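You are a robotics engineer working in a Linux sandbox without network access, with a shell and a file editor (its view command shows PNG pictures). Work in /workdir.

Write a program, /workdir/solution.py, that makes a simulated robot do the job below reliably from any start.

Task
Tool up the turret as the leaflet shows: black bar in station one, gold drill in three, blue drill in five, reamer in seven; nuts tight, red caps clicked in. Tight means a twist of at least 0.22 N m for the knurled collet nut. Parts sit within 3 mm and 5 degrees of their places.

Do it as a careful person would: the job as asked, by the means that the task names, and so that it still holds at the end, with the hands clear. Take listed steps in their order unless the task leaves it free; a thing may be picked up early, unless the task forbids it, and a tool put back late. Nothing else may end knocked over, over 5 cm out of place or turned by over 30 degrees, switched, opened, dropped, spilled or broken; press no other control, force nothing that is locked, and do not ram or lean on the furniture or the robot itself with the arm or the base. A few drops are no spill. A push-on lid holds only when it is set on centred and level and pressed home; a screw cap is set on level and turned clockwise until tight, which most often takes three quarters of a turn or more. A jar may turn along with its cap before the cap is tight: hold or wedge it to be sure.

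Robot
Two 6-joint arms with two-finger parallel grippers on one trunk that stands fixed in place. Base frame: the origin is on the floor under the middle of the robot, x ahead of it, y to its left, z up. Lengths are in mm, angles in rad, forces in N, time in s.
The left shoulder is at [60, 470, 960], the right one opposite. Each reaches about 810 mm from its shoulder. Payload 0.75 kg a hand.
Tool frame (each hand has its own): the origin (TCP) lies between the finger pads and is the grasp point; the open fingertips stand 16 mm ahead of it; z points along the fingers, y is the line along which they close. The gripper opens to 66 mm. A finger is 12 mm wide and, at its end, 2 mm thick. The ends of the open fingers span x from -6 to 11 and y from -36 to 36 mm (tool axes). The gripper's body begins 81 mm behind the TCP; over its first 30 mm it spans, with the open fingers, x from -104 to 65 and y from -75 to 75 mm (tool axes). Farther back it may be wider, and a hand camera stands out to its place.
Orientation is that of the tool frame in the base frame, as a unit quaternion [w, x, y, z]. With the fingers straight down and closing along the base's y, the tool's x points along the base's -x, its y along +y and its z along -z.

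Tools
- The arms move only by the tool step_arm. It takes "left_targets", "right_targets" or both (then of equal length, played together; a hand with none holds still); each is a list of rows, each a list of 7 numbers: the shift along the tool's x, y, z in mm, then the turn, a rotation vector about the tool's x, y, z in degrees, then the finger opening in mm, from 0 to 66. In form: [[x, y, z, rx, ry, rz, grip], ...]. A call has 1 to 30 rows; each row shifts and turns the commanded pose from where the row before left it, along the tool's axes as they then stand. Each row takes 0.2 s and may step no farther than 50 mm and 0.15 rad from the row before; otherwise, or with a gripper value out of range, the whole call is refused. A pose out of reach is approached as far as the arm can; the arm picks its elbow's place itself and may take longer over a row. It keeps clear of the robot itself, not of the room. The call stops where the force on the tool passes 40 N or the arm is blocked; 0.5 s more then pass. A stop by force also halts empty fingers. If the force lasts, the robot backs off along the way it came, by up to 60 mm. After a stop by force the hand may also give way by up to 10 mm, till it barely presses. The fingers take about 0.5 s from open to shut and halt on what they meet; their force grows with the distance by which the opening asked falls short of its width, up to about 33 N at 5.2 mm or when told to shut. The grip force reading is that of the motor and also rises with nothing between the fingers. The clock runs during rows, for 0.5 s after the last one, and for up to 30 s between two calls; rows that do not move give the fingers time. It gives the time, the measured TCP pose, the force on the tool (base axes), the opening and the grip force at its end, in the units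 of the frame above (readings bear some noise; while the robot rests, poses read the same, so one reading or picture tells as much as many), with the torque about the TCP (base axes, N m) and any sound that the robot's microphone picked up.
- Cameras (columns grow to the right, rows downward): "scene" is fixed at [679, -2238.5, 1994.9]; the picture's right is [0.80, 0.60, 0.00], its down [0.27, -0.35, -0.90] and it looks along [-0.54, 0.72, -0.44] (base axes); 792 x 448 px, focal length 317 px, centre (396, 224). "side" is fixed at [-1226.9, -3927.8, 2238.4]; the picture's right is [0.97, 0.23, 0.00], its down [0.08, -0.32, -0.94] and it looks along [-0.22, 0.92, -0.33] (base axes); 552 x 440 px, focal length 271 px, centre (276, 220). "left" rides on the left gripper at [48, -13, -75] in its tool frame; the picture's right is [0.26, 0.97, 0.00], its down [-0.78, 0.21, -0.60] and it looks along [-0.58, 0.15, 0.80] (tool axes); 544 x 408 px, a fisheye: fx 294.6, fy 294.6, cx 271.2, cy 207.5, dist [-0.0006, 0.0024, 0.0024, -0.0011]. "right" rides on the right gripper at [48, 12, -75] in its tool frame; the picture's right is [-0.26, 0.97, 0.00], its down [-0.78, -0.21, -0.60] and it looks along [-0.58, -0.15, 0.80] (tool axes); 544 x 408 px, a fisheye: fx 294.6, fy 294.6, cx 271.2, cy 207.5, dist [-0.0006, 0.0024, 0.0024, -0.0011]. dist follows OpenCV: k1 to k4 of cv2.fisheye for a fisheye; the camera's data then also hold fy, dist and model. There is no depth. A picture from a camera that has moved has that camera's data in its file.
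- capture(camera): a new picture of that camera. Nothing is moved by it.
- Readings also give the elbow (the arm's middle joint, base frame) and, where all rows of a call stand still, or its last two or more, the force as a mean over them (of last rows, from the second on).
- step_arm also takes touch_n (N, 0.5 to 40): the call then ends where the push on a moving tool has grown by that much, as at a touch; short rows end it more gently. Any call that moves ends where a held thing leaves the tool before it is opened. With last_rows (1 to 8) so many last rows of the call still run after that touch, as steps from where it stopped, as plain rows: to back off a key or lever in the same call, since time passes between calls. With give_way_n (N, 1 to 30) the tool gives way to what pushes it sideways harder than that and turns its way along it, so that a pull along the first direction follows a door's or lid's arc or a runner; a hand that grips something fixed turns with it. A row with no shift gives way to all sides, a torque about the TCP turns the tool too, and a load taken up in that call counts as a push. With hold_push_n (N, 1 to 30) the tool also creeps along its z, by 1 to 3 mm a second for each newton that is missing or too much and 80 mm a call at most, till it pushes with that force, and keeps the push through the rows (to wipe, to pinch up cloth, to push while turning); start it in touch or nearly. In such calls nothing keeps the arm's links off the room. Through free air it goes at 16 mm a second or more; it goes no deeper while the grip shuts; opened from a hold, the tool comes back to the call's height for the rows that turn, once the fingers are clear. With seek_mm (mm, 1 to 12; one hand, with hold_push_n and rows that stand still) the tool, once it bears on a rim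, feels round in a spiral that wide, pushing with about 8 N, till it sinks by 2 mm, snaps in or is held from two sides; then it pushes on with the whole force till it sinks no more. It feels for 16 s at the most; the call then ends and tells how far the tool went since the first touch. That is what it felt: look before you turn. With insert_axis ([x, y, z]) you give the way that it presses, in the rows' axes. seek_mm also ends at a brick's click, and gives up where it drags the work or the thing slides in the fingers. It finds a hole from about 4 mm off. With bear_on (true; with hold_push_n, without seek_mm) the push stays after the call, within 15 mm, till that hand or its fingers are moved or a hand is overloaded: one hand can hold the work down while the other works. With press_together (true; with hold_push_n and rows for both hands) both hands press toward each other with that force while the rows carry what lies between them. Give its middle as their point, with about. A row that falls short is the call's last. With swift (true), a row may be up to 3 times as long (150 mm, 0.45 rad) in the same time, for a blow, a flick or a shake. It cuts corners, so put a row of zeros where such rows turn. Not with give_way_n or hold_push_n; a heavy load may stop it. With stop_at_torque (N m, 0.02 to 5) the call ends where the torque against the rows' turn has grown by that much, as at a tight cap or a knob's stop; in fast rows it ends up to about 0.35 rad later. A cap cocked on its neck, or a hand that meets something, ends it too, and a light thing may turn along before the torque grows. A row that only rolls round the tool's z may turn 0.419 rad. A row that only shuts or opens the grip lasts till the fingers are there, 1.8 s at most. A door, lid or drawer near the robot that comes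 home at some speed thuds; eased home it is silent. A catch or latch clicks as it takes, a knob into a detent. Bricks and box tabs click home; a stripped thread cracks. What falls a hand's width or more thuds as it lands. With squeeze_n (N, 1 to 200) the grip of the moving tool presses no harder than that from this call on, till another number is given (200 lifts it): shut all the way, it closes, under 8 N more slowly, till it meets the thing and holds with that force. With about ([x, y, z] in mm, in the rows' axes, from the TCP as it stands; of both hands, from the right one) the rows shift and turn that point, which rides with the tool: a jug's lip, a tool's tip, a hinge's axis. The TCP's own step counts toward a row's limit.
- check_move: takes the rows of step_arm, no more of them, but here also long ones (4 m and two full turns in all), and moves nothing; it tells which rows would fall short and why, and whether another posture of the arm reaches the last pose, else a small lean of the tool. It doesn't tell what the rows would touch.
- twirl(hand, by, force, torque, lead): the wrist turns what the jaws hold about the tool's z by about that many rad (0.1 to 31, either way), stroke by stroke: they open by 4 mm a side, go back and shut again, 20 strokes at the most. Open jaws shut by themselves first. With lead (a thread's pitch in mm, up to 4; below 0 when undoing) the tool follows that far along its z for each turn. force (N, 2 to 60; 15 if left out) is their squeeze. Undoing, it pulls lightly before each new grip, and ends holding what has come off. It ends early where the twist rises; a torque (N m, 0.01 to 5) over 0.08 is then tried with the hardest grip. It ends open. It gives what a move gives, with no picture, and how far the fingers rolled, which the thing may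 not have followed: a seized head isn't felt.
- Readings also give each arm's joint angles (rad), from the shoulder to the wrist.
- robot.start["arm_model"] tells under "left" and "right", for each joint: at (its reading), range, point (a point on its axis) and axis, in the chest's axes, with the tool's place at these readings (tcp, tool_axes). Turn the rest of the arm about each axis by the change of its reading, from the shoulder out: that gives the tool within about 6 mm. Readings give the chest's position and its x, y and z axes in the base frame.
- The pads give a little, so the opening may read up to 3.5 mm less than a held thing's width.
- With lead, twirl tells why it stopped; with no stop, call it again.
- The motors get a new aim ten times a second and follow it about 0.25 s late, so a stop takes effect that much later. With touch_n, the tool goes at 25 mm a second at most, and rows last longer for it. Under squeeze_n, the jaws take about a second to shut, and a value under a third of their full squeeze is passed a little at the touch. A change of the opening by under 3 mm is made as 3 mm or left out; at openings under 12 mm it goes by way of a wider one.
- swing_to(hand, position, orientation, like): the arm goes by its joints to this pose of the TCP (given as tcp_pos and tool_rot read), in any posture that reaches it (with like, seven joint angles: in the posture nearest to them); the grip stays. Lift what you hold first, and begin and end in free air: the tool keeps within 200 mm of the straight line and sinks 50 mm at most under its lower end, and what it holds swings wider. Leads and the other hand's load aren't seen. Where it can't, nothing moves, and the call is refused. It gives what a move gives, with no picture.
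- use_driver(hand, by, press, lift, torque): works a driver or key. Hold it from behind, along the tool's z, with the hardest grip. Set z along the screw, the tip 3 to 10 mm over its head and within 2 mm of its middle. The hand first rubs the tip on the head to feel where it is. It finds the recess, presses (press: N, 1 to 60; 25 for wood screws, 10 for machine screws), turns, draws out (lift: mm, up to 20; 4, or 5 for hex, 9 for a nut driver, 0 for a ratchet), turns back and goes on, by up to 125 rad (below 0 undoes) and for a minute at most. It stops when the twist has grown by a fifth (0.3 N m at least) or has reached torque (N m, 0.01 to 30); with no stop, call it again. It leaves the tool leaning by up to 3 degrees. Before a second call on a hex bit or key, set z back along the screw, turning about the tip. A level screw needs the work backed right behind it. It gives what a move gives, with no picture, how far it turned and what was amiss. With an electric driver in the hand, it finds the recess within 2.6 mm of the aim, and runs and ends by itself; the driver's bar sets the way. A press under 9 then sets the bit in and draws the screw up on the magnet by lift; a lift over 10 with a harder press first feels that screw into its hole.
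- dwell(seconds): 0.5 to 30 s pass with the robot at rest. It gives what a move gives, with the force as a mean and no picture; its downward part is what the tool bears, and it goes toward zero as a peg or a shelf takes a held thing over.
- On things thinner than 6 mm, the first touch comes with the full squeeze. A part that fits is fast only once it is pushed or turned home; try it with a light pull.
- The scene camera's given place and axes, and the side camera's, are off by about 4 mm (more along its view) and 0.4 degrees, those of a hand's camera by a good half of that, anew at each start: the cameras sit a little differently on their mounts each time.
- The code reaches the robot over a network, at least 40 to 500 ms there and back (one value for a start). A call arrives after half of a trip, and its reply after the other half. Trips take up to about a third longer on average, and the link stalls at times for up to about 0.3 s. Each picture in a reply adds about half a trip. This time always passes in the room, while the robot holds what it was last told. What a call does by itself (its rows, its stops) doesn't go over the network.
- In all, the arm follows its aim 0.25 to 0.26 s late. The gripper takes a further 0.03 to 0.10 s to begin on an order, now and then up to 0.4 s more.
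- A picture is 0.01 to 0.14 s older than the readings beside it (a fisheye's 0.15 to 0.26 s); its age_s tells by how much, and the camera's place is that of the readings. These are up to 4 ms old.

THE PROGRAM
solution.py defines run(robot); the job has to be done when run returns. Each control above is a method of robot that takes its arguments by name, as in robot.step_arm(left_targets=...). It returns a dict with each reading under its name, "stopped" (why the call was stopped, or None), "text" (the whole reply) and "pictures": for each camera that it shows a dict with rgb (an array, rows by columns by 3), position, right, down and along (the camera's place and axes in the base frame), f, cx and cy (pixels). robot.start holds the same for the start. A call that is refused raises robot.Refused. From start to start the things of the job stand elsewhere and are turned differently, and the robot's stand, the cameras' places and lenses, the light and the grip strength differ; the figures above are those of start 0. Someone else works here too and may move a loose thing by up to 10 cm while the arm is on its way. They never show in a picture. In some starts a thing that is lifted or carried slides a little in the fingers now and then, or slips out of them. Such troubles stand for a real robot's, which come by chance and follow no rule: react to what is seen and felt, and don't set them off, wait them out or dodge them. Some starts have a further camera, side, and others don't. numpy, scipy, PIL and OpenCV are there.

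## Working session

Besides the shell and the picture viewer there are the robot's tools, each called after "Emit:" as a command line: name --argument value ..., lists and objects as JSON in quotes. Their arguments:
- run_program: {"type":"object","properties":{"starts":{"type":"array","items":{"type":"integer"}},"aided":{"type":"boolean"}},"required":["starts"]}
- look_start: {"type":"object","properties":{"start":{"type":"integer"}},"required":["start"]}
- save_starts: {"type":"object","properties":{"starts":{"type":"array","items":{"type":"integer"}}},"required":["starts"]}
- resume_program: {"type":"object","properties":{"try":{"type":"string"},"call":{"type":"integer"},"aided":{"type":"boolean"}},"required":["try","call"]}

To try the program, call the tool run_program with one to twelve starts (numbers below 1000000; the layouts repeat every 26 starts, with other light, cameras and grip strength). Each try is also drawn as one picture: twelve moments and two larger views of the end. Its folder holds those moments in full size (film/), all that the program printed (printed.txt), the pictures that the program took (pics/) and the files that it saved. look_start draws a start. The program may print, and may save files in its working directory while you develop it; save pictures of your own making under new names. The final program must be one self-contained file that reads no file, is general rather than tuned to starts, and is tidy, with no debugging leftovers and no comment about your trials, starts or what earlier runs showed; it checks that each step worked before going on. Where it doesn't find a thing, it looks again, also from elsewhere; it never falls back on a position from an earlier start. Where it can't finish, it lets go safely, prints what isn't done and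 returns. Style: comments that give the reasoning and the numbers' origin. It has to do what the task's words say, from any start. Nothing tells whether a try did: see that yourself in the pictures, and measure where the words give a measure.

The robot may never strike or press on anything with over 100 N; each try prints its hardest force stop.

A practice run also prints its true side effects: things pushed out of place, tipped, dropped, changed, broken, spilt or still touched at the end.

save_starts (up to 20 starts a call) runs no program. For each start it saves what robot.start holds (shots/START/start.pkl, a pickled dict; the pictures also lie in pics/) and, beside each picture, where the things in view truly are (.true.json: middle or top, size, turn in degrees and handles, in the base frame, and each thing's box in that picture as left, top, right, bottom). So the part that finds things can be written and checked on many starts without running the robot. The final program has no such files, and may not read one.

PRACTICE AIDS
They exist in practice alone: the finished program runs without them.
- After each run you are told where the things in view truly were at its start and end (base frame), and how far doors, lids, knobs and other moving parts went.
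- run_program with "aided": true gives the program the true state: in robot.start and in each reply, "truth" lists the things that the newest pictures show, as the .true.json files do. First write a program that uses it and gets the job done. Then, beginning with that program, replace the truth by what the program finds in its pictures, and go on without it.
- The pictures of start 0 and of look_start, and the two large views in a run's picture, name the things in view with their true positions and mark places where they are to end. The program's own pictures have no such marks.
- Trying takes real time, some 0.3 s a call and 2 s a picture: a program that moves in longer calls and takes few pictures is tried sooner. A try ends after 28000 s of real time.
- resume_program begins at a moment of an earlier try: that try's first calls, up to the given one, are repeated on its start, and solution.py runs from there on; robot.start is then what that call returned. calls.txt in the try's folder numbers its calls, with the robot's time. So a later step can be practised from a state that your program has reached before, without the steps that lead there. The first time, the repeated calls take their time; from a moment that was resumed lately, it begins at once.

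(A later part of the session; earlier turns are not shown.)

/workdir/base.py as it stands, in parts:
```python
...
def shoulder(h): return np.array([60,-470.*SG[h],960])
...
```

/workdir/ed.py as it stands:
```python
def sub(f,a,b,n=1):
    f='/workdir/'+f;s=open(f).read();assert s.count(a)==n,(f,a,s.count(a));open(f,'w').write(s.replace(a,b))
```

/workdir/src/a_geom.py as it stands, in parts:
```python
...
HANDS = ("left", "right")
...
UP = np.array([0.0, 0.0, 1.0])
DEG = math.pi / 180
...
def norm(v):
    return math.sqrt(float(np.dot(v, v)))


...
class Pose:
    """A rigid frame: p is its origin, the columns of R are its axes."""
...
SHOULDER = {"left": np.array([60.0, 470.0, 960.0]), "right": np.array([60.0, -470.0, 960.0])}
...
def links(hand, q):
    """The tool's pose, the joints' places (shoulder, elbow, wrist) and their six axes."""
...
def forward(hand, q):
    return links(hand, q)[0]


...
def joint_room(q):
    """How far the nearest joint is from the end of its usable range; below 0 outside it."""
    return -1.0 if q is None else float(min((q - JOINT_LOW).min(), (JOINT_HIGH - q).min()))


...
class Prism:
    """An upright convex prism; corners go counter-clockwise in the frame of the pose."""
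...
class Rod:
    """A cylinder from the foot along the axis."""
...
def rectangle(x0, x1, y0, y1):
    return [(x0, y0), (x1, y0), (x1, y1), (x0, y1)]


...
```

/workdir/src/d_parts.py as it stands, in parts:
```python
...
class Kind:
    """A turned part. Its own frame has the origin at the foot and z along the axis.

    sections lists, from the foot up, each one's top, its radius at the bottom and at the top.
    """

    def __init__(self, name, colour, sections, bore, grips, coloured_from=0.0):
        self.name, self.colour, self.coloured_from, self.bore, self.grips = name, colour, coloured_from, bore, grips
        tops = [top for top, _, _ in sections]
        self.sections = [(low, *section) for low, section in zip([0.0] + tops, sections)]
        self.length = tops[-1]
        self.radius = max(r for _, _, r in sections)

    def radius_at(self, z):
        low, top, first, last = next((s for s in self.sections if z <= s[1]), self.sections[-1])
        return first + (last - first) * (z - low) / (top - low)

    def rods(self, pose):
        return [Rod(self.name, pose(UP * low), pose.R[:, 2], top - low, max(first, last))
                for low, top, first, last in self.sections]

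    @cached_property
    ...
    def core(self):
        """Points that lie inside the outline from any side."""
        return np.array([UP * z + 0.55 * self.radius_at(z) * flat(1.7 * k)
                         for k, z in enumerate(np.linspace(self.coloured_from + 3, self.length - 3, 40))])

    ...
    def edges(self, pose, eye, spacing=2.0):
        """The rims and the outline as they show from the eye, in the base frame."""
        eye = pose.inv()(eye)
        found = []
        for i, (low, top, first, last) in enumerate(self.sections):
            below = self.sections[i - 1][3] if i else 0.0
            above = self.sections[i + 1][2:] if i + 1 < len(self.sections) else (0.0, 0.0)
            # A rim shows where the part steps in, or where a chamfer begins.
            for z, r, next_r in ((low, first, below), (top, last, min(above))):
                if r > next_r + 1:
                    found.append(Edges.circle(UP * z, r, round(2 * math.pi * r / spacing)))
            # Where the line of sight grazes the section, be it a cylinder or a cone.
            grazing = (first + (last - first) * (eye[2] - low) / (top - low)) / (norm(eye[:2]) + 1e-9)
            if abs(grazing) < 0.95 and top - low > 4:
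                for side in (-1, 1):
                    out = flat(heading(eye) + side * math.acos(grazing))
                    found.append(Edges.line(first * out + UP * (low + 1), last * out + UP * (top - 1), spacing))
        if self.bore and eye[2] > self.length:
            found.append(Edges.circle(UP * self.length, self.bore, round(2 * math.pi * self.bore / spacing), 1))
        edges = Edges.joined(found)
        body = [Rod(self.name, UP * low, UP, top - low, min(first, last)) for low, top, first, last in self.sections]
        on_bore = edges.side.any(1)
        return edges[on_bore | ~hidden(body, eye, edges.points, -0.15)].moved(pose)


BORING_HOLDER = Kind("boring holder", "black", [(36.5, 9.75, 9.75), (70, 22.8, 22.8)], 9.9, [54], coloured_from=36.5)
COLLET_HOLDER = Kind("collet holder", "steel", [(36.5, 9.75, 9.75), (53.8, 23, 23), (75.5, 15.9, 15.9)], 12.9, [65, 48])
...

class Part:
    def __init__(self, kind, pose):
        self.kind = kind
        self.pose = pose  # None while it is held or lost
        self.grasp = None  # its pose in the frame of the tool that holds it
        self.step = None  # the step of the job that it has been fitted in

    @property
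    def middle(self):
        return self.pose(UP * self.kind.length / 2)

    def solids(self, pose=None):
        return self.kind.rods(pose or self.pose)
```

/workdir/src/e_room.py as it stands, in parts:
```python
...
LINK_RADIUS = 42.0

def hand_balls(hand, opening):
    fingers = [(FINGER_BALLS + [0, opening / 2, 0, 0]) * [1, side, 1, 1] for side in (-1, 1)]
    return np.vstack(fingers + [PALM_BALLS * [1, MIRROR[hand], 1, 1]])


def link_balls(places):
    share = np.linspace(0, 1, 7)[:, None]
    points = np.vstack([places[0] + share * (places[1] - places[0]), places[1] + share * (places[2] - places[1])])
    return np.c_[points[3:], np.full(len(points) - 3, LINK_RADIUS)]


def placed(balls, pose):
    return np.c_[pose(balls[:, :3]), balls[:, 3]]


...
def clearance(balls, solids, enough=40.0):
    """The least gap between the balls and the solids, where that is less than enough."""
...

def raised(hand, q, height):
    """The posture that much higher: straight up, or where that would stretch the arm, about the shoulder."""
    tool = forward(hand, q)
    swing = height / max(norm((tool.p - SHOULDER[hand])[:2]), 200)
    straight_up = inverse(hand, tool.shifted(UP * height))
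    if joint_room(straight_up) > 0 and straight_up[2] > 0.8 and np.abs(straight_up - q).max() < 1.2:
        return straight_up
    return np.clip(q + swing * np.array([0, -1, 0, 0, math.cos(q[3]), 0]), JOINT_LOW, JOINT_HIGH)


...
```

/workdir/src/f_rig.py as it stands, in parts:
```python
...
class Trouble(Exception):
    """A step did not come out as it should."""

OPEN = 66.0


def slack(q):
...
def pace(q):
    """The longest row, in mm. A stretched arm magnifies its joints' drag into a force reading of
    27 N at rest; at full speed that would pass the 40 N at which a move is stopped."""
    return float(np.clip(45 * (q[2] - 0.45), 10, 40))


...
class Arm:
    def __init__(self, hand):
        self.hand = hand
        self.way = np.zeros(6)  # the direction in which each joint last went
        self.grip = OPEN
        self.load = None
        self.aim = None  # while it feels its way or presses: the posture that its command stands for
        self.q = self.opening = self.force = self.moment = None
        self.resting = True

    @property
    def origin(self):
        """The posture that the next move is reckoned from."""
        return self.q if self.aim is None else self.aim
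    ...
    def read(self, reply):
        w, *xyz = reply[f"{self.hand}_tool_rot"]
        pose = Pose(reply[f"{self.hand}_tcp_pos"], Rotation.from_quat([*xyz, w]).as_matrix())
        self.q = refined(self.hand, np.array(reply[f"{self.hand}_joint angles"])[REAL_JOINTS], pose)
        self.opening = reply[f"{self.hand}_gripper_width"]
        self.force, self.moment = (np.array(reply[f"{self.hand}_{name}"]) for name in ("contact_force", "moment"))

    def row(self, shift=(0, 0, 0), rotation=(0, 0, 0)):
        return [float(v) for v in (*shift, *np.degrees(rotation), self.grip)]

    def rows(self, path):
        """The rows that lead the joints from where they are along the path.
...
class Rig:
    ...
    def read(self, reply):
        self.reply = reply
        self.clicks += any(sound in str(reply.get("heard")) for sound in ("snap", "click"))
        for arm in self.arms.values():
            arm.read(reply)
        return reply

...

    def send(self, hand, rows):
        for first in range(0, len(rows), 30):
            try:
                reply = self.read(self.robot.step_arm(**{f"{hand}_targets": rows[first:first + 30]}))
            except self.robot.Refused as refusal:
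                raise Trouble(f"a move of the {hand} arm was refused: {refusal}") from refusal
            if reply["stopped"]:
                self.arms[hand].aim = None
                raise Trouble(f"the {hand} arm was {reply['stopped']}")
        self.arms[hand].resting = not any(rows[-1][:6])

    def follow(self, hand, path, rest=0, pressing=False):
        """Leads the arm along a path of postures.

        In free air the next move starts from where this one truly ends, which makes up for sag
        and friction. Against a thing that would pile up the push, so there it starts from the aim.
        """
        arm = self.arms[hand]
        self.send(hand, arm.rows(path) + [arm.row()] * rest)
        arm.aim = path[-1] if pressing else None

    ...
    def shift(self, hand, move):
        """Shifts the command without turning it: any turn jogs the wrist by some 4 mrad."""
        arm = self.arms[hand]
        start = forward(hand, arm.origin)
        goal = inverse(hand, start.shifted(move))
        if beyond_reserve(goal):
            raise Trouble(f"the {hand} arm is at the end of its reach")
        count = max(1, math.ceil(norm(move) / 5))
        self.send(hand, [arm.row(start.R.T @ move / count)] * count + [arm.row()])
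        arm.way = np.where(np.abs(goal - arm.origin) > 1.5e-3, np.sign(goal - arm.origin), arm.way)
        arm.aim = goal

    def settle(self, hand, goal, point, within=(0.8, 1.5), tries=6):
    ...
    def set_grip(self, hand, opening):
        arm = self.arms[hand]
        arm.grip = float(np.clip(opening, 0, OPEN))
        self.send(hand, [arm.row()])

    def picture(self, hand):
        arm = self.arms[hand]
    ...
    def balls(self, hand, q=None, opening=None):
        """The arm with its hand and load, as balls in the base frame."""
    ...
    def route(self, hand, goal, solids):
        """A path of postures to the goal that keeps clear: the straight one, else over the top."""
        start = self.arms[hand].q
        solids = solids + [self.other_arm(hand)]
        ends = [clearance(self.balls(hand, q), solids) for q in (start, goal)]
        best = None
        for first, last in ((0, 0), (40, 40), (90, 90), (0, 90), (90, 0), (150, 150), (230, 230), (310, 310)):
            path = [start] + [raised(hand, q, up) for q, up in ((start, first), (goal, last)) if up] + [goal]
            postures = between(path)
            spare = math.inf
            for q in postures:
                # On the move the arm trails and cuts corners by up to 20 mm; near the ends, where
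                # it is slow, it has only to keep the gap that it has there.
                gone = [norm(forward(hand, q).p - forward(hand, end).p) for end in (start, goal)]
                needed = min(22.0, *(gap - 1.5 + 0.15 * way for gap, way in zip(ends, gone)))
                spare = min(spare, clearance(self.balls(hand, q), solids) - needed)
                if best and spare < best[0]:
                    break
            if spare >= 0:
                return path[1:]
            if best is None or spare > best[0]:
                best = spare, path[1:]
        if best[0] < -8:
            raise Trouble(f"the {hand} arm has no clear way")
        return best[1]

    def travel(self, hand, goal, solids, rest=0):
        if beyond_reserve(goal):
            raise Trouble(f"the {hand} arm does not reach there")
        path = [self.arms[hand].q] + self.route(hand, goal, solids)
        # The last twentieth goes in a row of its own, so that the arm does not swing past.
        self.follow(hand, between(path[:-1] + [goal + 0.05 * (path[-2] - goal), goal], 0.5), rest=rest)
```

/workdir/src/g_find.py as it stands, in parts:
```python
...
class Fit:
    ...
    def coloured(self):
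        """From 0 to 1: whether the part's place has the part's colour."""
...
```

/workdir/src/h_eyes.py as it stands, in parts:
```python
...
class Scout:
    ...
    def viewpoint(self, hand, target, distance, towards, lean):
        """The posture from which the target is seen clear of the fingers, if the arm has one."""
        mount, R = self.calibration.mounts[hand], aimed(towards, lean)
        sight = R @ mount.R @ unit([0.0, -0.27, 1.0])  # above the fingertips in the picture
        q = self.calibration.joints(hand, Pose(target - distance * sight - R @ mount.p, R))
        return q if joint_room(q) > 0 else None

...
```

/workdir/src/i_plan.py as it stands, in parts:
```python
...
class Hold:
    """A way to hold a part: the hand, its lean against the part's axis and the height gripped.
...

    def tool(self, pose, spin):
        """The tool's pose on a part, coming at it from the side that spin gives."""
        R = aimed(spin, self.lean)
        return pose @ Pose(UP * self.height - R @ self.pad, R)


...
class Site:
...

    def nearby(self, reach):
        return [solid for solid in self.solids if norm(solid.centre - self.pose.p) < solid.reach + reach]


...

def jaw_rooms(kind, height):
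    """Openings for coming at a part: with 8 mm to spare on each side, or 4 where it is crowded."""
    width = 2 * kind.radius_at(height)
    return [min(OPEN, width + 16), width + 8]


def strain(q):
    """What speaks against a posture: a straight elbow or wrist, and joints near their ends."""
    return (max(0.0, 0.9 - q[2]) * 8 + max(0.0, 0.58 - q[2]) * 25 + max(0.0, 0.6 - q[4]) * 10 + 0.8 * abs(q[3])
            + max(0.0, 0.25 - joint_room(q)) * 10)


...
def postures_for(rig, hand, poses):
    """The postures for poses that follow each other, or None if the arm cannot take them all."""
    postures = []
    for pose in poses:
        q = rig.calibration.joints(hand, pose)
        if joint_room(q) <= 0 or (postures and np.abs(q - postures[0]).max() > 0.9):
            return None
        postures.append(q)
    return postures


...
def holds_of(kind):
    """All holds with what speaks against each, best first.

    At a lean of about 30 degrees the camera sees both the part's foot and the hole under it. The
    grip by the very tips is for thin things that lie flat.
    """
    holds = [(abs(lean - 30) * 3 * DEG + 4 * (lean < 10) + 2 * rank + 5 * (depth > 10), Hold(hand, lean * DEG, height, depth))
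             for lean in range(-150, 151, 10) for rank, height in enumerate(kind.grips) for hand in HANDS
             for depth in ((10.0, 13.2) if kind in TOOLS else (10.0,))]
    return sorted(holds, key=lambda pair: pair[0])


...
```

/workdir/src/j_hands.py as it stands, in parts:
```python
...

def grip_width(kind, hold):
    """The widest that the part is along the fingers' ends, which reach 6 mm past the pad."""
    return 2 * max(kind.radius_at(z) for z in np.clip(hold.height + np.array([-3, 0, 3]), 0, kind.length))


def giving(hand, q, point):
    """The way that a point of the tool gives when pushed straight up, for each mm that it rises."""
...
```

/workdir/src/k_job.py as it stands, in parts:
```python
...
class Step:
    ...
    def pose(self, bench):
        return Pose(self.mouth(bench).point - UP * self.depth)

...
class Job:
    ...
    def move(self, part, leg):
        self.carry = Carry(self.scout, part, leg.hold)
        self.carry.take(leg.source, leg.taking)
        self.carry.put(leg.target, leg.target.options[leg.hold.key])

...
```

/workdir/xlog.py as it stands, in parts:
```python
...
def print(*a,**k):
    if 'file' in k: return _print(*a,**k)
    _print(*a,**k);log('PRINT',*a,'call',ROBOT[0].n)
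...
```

```bash
cd /workdir; python3 - <<'EOF'
from ed import sub
# ---- parts
sub('src/d_parts.py','''    sections lists, from the foot up, each one's top, its radius at the bottom and at the top.
    """

    def __init__(self, name, colour, sections, bore, grips, coloured_from=0.0):
        self.name, self.colour, self.coloured_from, self.bore, self.grips = name, colour, coloured_from, bore, grips
        tops = [top for top, _, _ in sections]
        self.sections = [(low, *section) for low, section in zip([0.0] + tops, sections)]
        self.length = tops[-1]
''','''    sections lists, from the foot up, each one's top, its radius at the bottom and at the top.
    grips are the heights to hold it at, best first; coloured is the stretch that has its colour.
    """

    def __init__(self, name, colour, sections, bore, grips, coloured=None):
        self.name, self.colour, self.bore, self.grips = name, colour, bore, grips
        tops = [top for top, _, _ in sections]
        self.sections = [(low, *section) for low, section in zip([0.0] + tops, sections)]
        self.length = tops[-1]
        self.coloured = coloured or (0.0, self.length)
''')
sub('src/d_parts.py','np.linspace(self.coloured_from + 3, self.length - 3, 40)','np.linspace(self.coloured[0] + 3, self.coloured[1] - 3, 40)')
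sub('src/d_parts.py','abs(grazing) < 0.95 and top - low > 4:','abs(grazing) < 0.95 and top - low > 3:')
s=open('src/d_parts.py').read();a=s.index('BORING_HOLDER = Kind');b=s.index('class Part:')
s=s[:a]+'''# Measured from close pictures; the diameters also by shutting the fingers on them.
BORING_HOLDER = Kind("boring holder", "black", [(36.5, 9.75, 9.75), (70, 22.8, 22.8)], 9.9, [54, 67, 19], (36.5, 70))
COLLET_HOLDER = Kind("collet holder", "steel", [(36.5, 9.75, 9.75), (53.8, 23, 23), (75.5, 15.9, 15.9)], 12.9, [65, 48, 74, 19])
SLEEVE = Kind("reducing sleeve", "brass", [(29, 9.5, 9.5), (39, 15, 15)], 6.2, [38.5, 34, 42])
COLLET = Kind("spring collet", "steel", [(28, 9.3, 12), (36.3, 12, 12), (38, 12, 10.7)], 6.2, [36, 39.5])
NUT = Kind("collet nut", "black", [(25.8, 21, 21)], 8.9, [15, 23])
CAP = Kind("red cap", "red", [(14.5, 9.0, 9.4), (26, 15.2, 15.2), (27.6, 15.2, 13.5)], 0, [25.5, 20.5, 29])
GOLD_DRILL = Kind("gold drill", "brass", [(108.5, 6, 6), (112, 6, 0.5)], 0, [52, 74, 100])
BLACK_BAR = Kind("black bar", "black", [(98, 6, 6)], 0, [52, 70, 85])
REAMER = Kind("reamer", "steel", [(102, 6, 6)], 0, [52, 74, 95])
BLUE_DRILL = Kind("blue drill", "blue", [(74.5, 6, 6), (80, 6, 0.5)], 0, [52, 68])
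TOOLS = [GOLD_DRILL, BLACK_BAR, REAMER, BLUE_DRILL]
KIT = 4 * [CAP] + 2 * [COLLET_HOLDER, COLLET, NUT, BORING_HOLDER, SLEEVE] + TOOLS
NUT_FOOT, TOOL_FOOT = 66.5, 50.5  # their heights on a collet holder, with the nut turned down


def chuck_of(tool):
    """A collet holder with its collet, tool and nut, which the nut makes one piece."""
    nut = (NUT_FOOT, NUT_FOOT + NUT.length)
    sections = [section[1:] for section in COLLET_HOLDER.sections[:2]] + [(nut[0], 15.9, 15.9), (nut[1], NUT.radius, NUT.radius)]
    sections += [(TOOL_FOOT + top, first, last) for _, top, first, last in tool.sections]
    return Kind(f"chuck with the {tool.name}", "black", sections, 0, [NUT_FOOT + 14], nut)


'''+s[b:]
open('src/d_parts.py','w').write(s)
# ---- trunk
sub('src/e_room.py','''    return np.c_[points[3:], np.full(len(points) - 3, LINK_RADIUS)]
''','''    return np.c_[points[4:], np.full(len(points) - 4, LINK_RADIUS)]
''')
sub('src/e_room.py','''def raised(hand, q, height):''','''# The robot stops short of its own trunk, a plate with a pedestal under each shoulder. These
# bounds are those at which check_move begins to say so.
TRUNK = [Prism("trunk", Pose(np.zeros(3)), rectangle(-250, 180, -590, 590), 700, 840)] + [
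    Rod("pedestal", shoulder - 120 * UP, UP, 170, 100) for shoulder in SHOULDER.values()]


def trunk_gap(hand, q):
    """How far the arm is from the trunk by its readings, which are what the robot goes by."""
    tool, places, _ = links(hand, q)
    if min(tool.p[0], places[2, 0]) > 310:
        return math.inf
    return clearance(np.vstack([placed(hand_balls(hand, 50), tool), link_balls(places)]), TRUNK)


def usable(hand, q):
    return joint_room(q) > 0 and trunk_gap(hand, q) > 0


def raised(hand, q, height):''')
sub('src/e_room.py','def hand_balls(hand, opening):','@lru_cache(maxsize=64)\ndef hand_balls(hand, opening):')
sub('src/h_eyes.py','return q if joint_room(q) > 0 else None','return q if usable(hand, q) else None')
sub('src/i_plan.py','if joint_room(q) <= 0 or (postures','if not usable(hand, q) or (postures')
sub('src/f_rig.py','spare = min(spare, clearance(self.balls(hand, q), solids) - needed)','spare = min(spare, clearance(self.balls(hand, q), solids) - needed, trunk_gap(hand, q) + 5)')
# ---- stops
sub('src/f_rig.py','''        self.resting = True

    @property
    def origin''','''        self.resting = True
        self.stops = 0  # those that have been put down to friction since the arm was last drawn in

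    @property
    def origin''')
sub('src/f_rig.py','''    def send(self, hand, rows):
        for first in range(0, len(rows), 30):
            try:
                reply = self.read(self.robot.step_arm(**{f"{hand}_targets": rows[first:first + 30]}))
            except self.robot.Refused as refusal:
                raise Trouble(f"a move of the {hand} arm was refused: {refusal}") from refusal
            if reply["stopped"]:
                self.arms[hand].aim = None
                raise Trouble(f"the {hand} arm was {reply['stopped']}")
        self.arms[hand].resting = not any(rows[-1][:6])
''','''    def send(self, hand, rows):
        """Plays the rows; returns False if a stretched arm's own friction may have stopped them."""
        arm = self.arms[hand]
        for first in range(0, len(rows), 30):
            try:
                stopped = self.read(self.robot.step_arm(**{f"{hand}_targets": rows[first:first + 30]}))["stopped"]
            except self.robot.Refused as refusal:
                raise Trouble(f"a move of the {hand} arm was refused: {refusal}") from refusal
            arm.stops = arm.stops + bool(stopped) if arm.q[2] < STRETCHED else 0
            if stopped:
                # A stop puts the command on the tool's measured pose.
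                arm.aim, arm.way, arm.resting = None, np.zeros(6), True
                if "force" in stopped and 0 < arm.stops <= 8:
                    return False
                arm.stops = 0
                raise Trouble(f"the {hand} arm was {stopped}")
        arm.resting = not any(rows[-1][:6])
        return True
''')
sub('src/f_rig.py','''        self.send(hand, arm.rows(path) + [arm.row()] * rest)
        arm.aim''','''        while not self.send(hand, arm.rows(path) + [arm.row()] * rest):
            nearest = min(range(len(path)), key=lambda k: norm(path[k] - arm.q))
            path = path[nearest:]
        arm.aim''')
sub('src/f_rig.py','''        self.send(hand, [arm.row(start.R.T @ move / count)] * count + [arm.row()])
        arm.way = np.where(np.abs(goal - arm.origin) > 1.5e-3, np.sign(goal - arm.origin), arm.way)
        arm.aim = goal
''','''        if self.send(hand, [arm.row(start.R.T @ move / count)] * count + [arm.row()]):
            arm.way = np.where(np.abs(goal - arm.origin) > 1.5e-3, np.sign(goal - arm.origin), arm.way)
            arm.aim = goal
''')
sub('src/f_rig.py','''        arm.grip = float(np.clip(opening, 0, OPEN))
        self.send(hand, [arm.row()])
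''','''        arm.grip = float(np.clip(opening, 0, OPEN))
        while not self.send(hand, [arm.row()]):
            pass
''')
sub('src/f_rig.py','''OPEN = 66.0
''','''OPEN = 66.0
STRETCHED = 1.0  # under this elbow angle, the joints' friction alone can read as 40 N on the tool
''')
sub('src/f_rig.py','''    """The longest row, in mm. A stretched arm magnifies its joints' drag into a force reading of
    27 N at rest; at full speed that would pass the 40 N at which a move is stopped."""''','''    """The longest row, in mm. A stretched arm goes slowly, since its drag would stop the move."""''')
sub('src/f_rig.py','''goal + 0.05 * (path[-2] - goal), goal], 0.5), rest=rest)
''','''goal + 0.05 * (path[-2] - goal), goal], 0.5), rest=rest)
        if norm(forward(hand, self.arms[hand].q).p - forward(hand, goal).p) > 45:
            raise Trouble(f"the {hand} arm has not arrived")
''')
# ---- planning
sub('src/i_plan.py','max(0.0, 0.58 - q[2]) * 25','max(0.0, 0.75 - q[2]) * 22')
sub('src/i_plan.py','''    """Openings for coming at a part: with 8 mm to spare on each side, or 4 where it is crowded."""
    width = 2 * kind.radius_at(height)
    return [min(OPEN, width + 16), width + 8]''','''    """Openings for coming at a part: with 8 mm to spare on each side, or less where it is crowded."""
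    return [min(OPEN, grip_width(kind, height) + spare) for spare in (16, 8, 5)]''')
sub('src/j_hands.py','''def grip_width(kind, hold):
    """The widest that the part is along the fingers' ends, which reach 6 mm past the pad."""
    return 2 * max(kind.radius_at(z) for z in np.clip(hold.height + np.array([-3, 0, 3]), 0, kind.length))


''','')
sub('src/j_hands.py','grip_width(kind, hold)','grip_width(kind, hold.height)')
sub('src/i_plan.py','''def jaw_rooms(''','''def grip_width(kind, height):
    """The widest that the part is under pads at that height."""
    return 2 * max(kind.radius_at(z) for z in np.clip(height + np.array([-3, 0, 3]), 0, kind.length))


def jaw_rooms(''')
sub('src/i_plan.py','''    holds = [(abs(lean - 30) * 3 * DEG + 4 * (lean < 10) + 2 * rank + 5 * (depth > 10), Hold(hand, lean * DEG, height, depth))
             for lean in range(-150, 151, 10) for rank, height in enumerate(kind.grips) for hand in HANDS
             for depth in ((10.0, 13.2) if kind in TOOLS else (10.0,))]
    return sorted(holds, key=lambda pair: pair[0])
''','''    holds = [(abs(lean - 30) * 3 * DEG + 4 * (lean < 10) + 2 * rank + 5 * (depth > 10), Hold(hand, lean * DEG, height, depth))
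             for lean in range(-150, 151, 10) for rank, height in enumerate(kind.grips) for hand in HANDS
             for depth in ((10.0, 13.2) if kind in TOOLS and not rank else (10.0,))]
    return sorted((pair for pair in holds if pair[1].suits(kind)), key=lambda pair: pair[0])
''')
sub('src/i_plan.py','''    def tool(self, pose, spin):
        """The tool's pose on a part''','''    def suits(self, kind):
        """Whether the pads lie on the part, and the rest of the hand is clear of it."""
        origin = Pose(np.zeros(3))
        # Beyond the part's end, only pads that point down its side get hold of it.
        if self.height > kind.length - 1.5 and abs(self.lean) > (55 if self.height > kind.length else 95) * DEG:
            return False
        own = placed(hand_balls(self.hand, grip_width(kind, self.height) + 2), self.tool(origin, 0.0))
        return clearance(own, kind.rods(origin)) > -1.5

    def tool(self, pose, spin):
        """The tool's pose on a part''')
sub('src/i_plan.py','''    def nearby(self, reach):''','''    def shun(self, hold):
        """Rules out a hold that has not worked here, and those much like it."""
        for _, other in holds_of(self.kind):
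            if other.hand == hold.hand and other.height == hold.height and abs(other.lean - hold.lean) < 15 * DEG:
                self.options[other.key] = None

    def nearby(self, reach):''')
EOF
python3 - <<'EOF'
import os;os.chdir('/workdir')
from dev import *
for k in list(dict.fromkeys(KIT))+[chuck_of(GOLD_DRILL),chuck_of(REAMER)]:
    print(k.name,k.radius,len(k.balls))
    for g in k.grips: print('   ',g,sorted(round(h.lean/DEG) for c,h in holds_of(k) if h.height==g and h.hand=='left' and h.pad[2]==10))
EOF
```

```text
red cap 15.2 188
    25.5 [-150, -140, -130, -120, -110, -100, -90, -80, -70, -60, -50, -40, -30, -20, -10, 0, 10, 20, 30, 40, 50, 60, 70, 80, 90, 100, 110, 120, 130, 140, 150]
    20.5 [-150, -140, -130, -120, -110, -100, -90, -80, -70, -60, -50, -40, -30, -20, -10, 0, 10, 20, 30, 40, 50, 60, 70, 80, 90, 100, 110, 120, 130, 140, 150]
    29 [-50, -40, -30, -20, -10, 0, 10, 20, 30, 40, 50]
collet holder 23 68
    65 [-100, -90, -80, -70, -60, -50, -40, -30, -20, -10, 0, 10, 20, 30, 40, 50, 60, 70, 80, 90, 100, 110]
    48 [-150, -140, -130, -120, -110, -100, -90, -80, -70, -60, -50, -40, -30, -20, -10, 0, 10, 20, 30, 40, 50, 60, 70, 80, 90, 100, 110, 120, 130, 140, 150]
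    74 [-130, -120, -110, -100, -90, -80, -70, -60, -50, -40, -30, -20, -10, 0, 10, 20, 30, 40, 50, 60, 70, 80, 90, 100, 110, 120, 130]
    19 [-150, -140, -130, -120, -110, -100, -90, -80, -70, 80, 90, 100, 110, 120, 130, 140, 150]
spring collet 12 155
    36 [-150, -140, -130, -120, -110, -100, -90, -80, -70, -60, -50, -40, -30, -20, -10, 0, 10, 20, 30, 40, 50, 60, 70, 80, 90, 100, 110, 120, 130, 140, 150]
    39.5 [-50, -40, -30, -20, -10, 0, 10, 20, 30, 40, 50]
collet nut 21 36
    15 [-150, -140, -130, -120, -110, -100, -90, -80, -70, -60, -50, -40, -30, -20, -10, 0, 10, 20, 30, 40, 50, 60, 70, 80, 90, 100, 110, 120, 130, 140, 150]
    23 [-150, -140, -130, -120, -110, -100, -90, -80, -70, -60, -50, -40, -30, -20, -10, 0, 10, 20, 30, 40, 50, 60, 70, 80, 90, 100, 110, 120, 130, 140, 150]
boring holder 22.8 72
    54 [-150, -140, -130, -120, -110, -100, -90, -80, -70, -60, -50, -40, -30, -20, -10, 0, 10, 20, 30, 40, 50, 60, 70, 80, 90, 100, 110, 120, 130, 140, 150]
    67 [-150, -140, -130, -120, -110, -100, -90, -80, -70, -60, -50, -40, -30, -20, -10, 0, 10, 20, 30, 40, 50, 60, 70, 80, 90, 100, 110, 120, 130, 140, 150]
    19 [-150, -140, -130, -120, -110, -100, -90, -80, -70, 80, 90, 100, 110, 120, 130, 140, 150]
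reducing sleeve 15 36
    38.5 [-90, -80, -70, -60, -50, -40, -30, -20, -10, 0, 10, 20, 30, 40, 50, 60, 70, 80, 90]
    34 [-150, -140, -130, -120, -110, -100, -90, -80, -70, -60, -50, -40, -30, -20, -10, 0, 10, 20, 30, 40, 50, 60, 70, 80, 90, 100, 110, 120, 130, 140, 150]
    42 [-50, -40, -30, -20, -10, 0, 10, 20, 30, 40, 50]
gold drill 6 36
    52 [-150, -140, -130, -120, -110, -100, -90, -80, -70, -60, -50, -40, -30, -20, -10, 0, 10, 20, 30, 40, 50, 60, 70, 80, 90, 100, 110, 120, 130, 140, 150]
    74 [-150, -140, -130, -120, -110, -100, -90, -80, -70, -60, -50, -40, -30, -20, -10, 0, 10, 20, 30, 40, 50, 60, 70, 80, 90, 100, 110, 120, 130, 140, 150]
    100 [-150, -140, -130, -120, -110, -100, -90, -80, -70, -60, -50, -40, -30, -20, -10, 0, 10, 20, 30, 40, 50, 60, 70, 80, 90, 100, 110, 120, 130, 140]
black bar 6 11
    52 [-150, -140, -130, -120, -110, -100, -90, -80, -70, -60, -50, -40, -30, -20, -10, 0, 10, 20, 30, 40, 50, 60, 70, 80, 90, 100, 110, 120, 130, 140, 150]
    70 [-150, -140, -130, -120, -110, -100, -90, -80, -70, -60, -50, -40, -30, -20, -10, 0, 10, 20, 30, 40, 50, 60, 70, 80, 90, 100, 110, 120, 130, 140, 150]
    85 [-150, -140, -130, -120, -110, -100, -90, -80, -70, -60, -50, -40, -30, -20, -10, 0, 10, 20, 30, 40, 50, 60, 70, 80, 90, 100, 110, 120, 130, 140, 150]
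reamer 6 11
    52 [-150, -140, -130, -120, -110, -100, -90, -80, -70, -60, -50, -40, -30, -20, -10, 0, 10, 20, 30, 40, 50, 60, 70, 80, 90, 100, 110, 120, 130, 140, 150]
    74 [-150, -140, -130, -120, -110, -100, -90, -80, -70, -60, -50, -40, -30, -20, -10, 0, 10, 20, 30, 40, 50, 60, 70, 80, 90, 100, 110, 120, 130, 140, 150]
    95 [-150, -140, -130, -120, -110, -100, -90, -80, -70, -60, -50, -40, -30, -20, -10, 0, 10, 20, 30, 40, 50, 60, 70, 80, 90, 100, 110, 120, 130, 140]
blue drill 6 20
    52 [-150, -140, -130, -120, -110, -100, -90, -80, -70, -60, -50, -40, -30, -20, -10, 0, 10, 20, 30, 40, 50, 60, 70, 80, 90, 100, 110, 120, 130, 140, 150]
    68 [-150, -140, -130, -120, -110, -100, -90, -80, -70, -60, -50, -40, -30, -20, -10, 0, 10, 20, 30, 40, 50, 60, 70, 80, 90, 100, 110, 120, 130, 140, 150]
chuck with the gold drill 23 127
    80.5 [-150, -140, -130, -120, -110, -100, -90, -80, -70, -60, -50, -40, -30, -20, 20, 30, 40, 50, 60, 70, 80, 90, 100, 110, 120, 130, 140, 150]
chuck with the reamer 23 103
    80.5 [-150, -140, -130, -120, -110, -100, -90, -80, -70, -60, -50, -40, -30, -20, -10, 0, 10, 20, 30, 40, 50, 60, 70, 80, 90, 100, 110, 120, 130, 140, 150]
```

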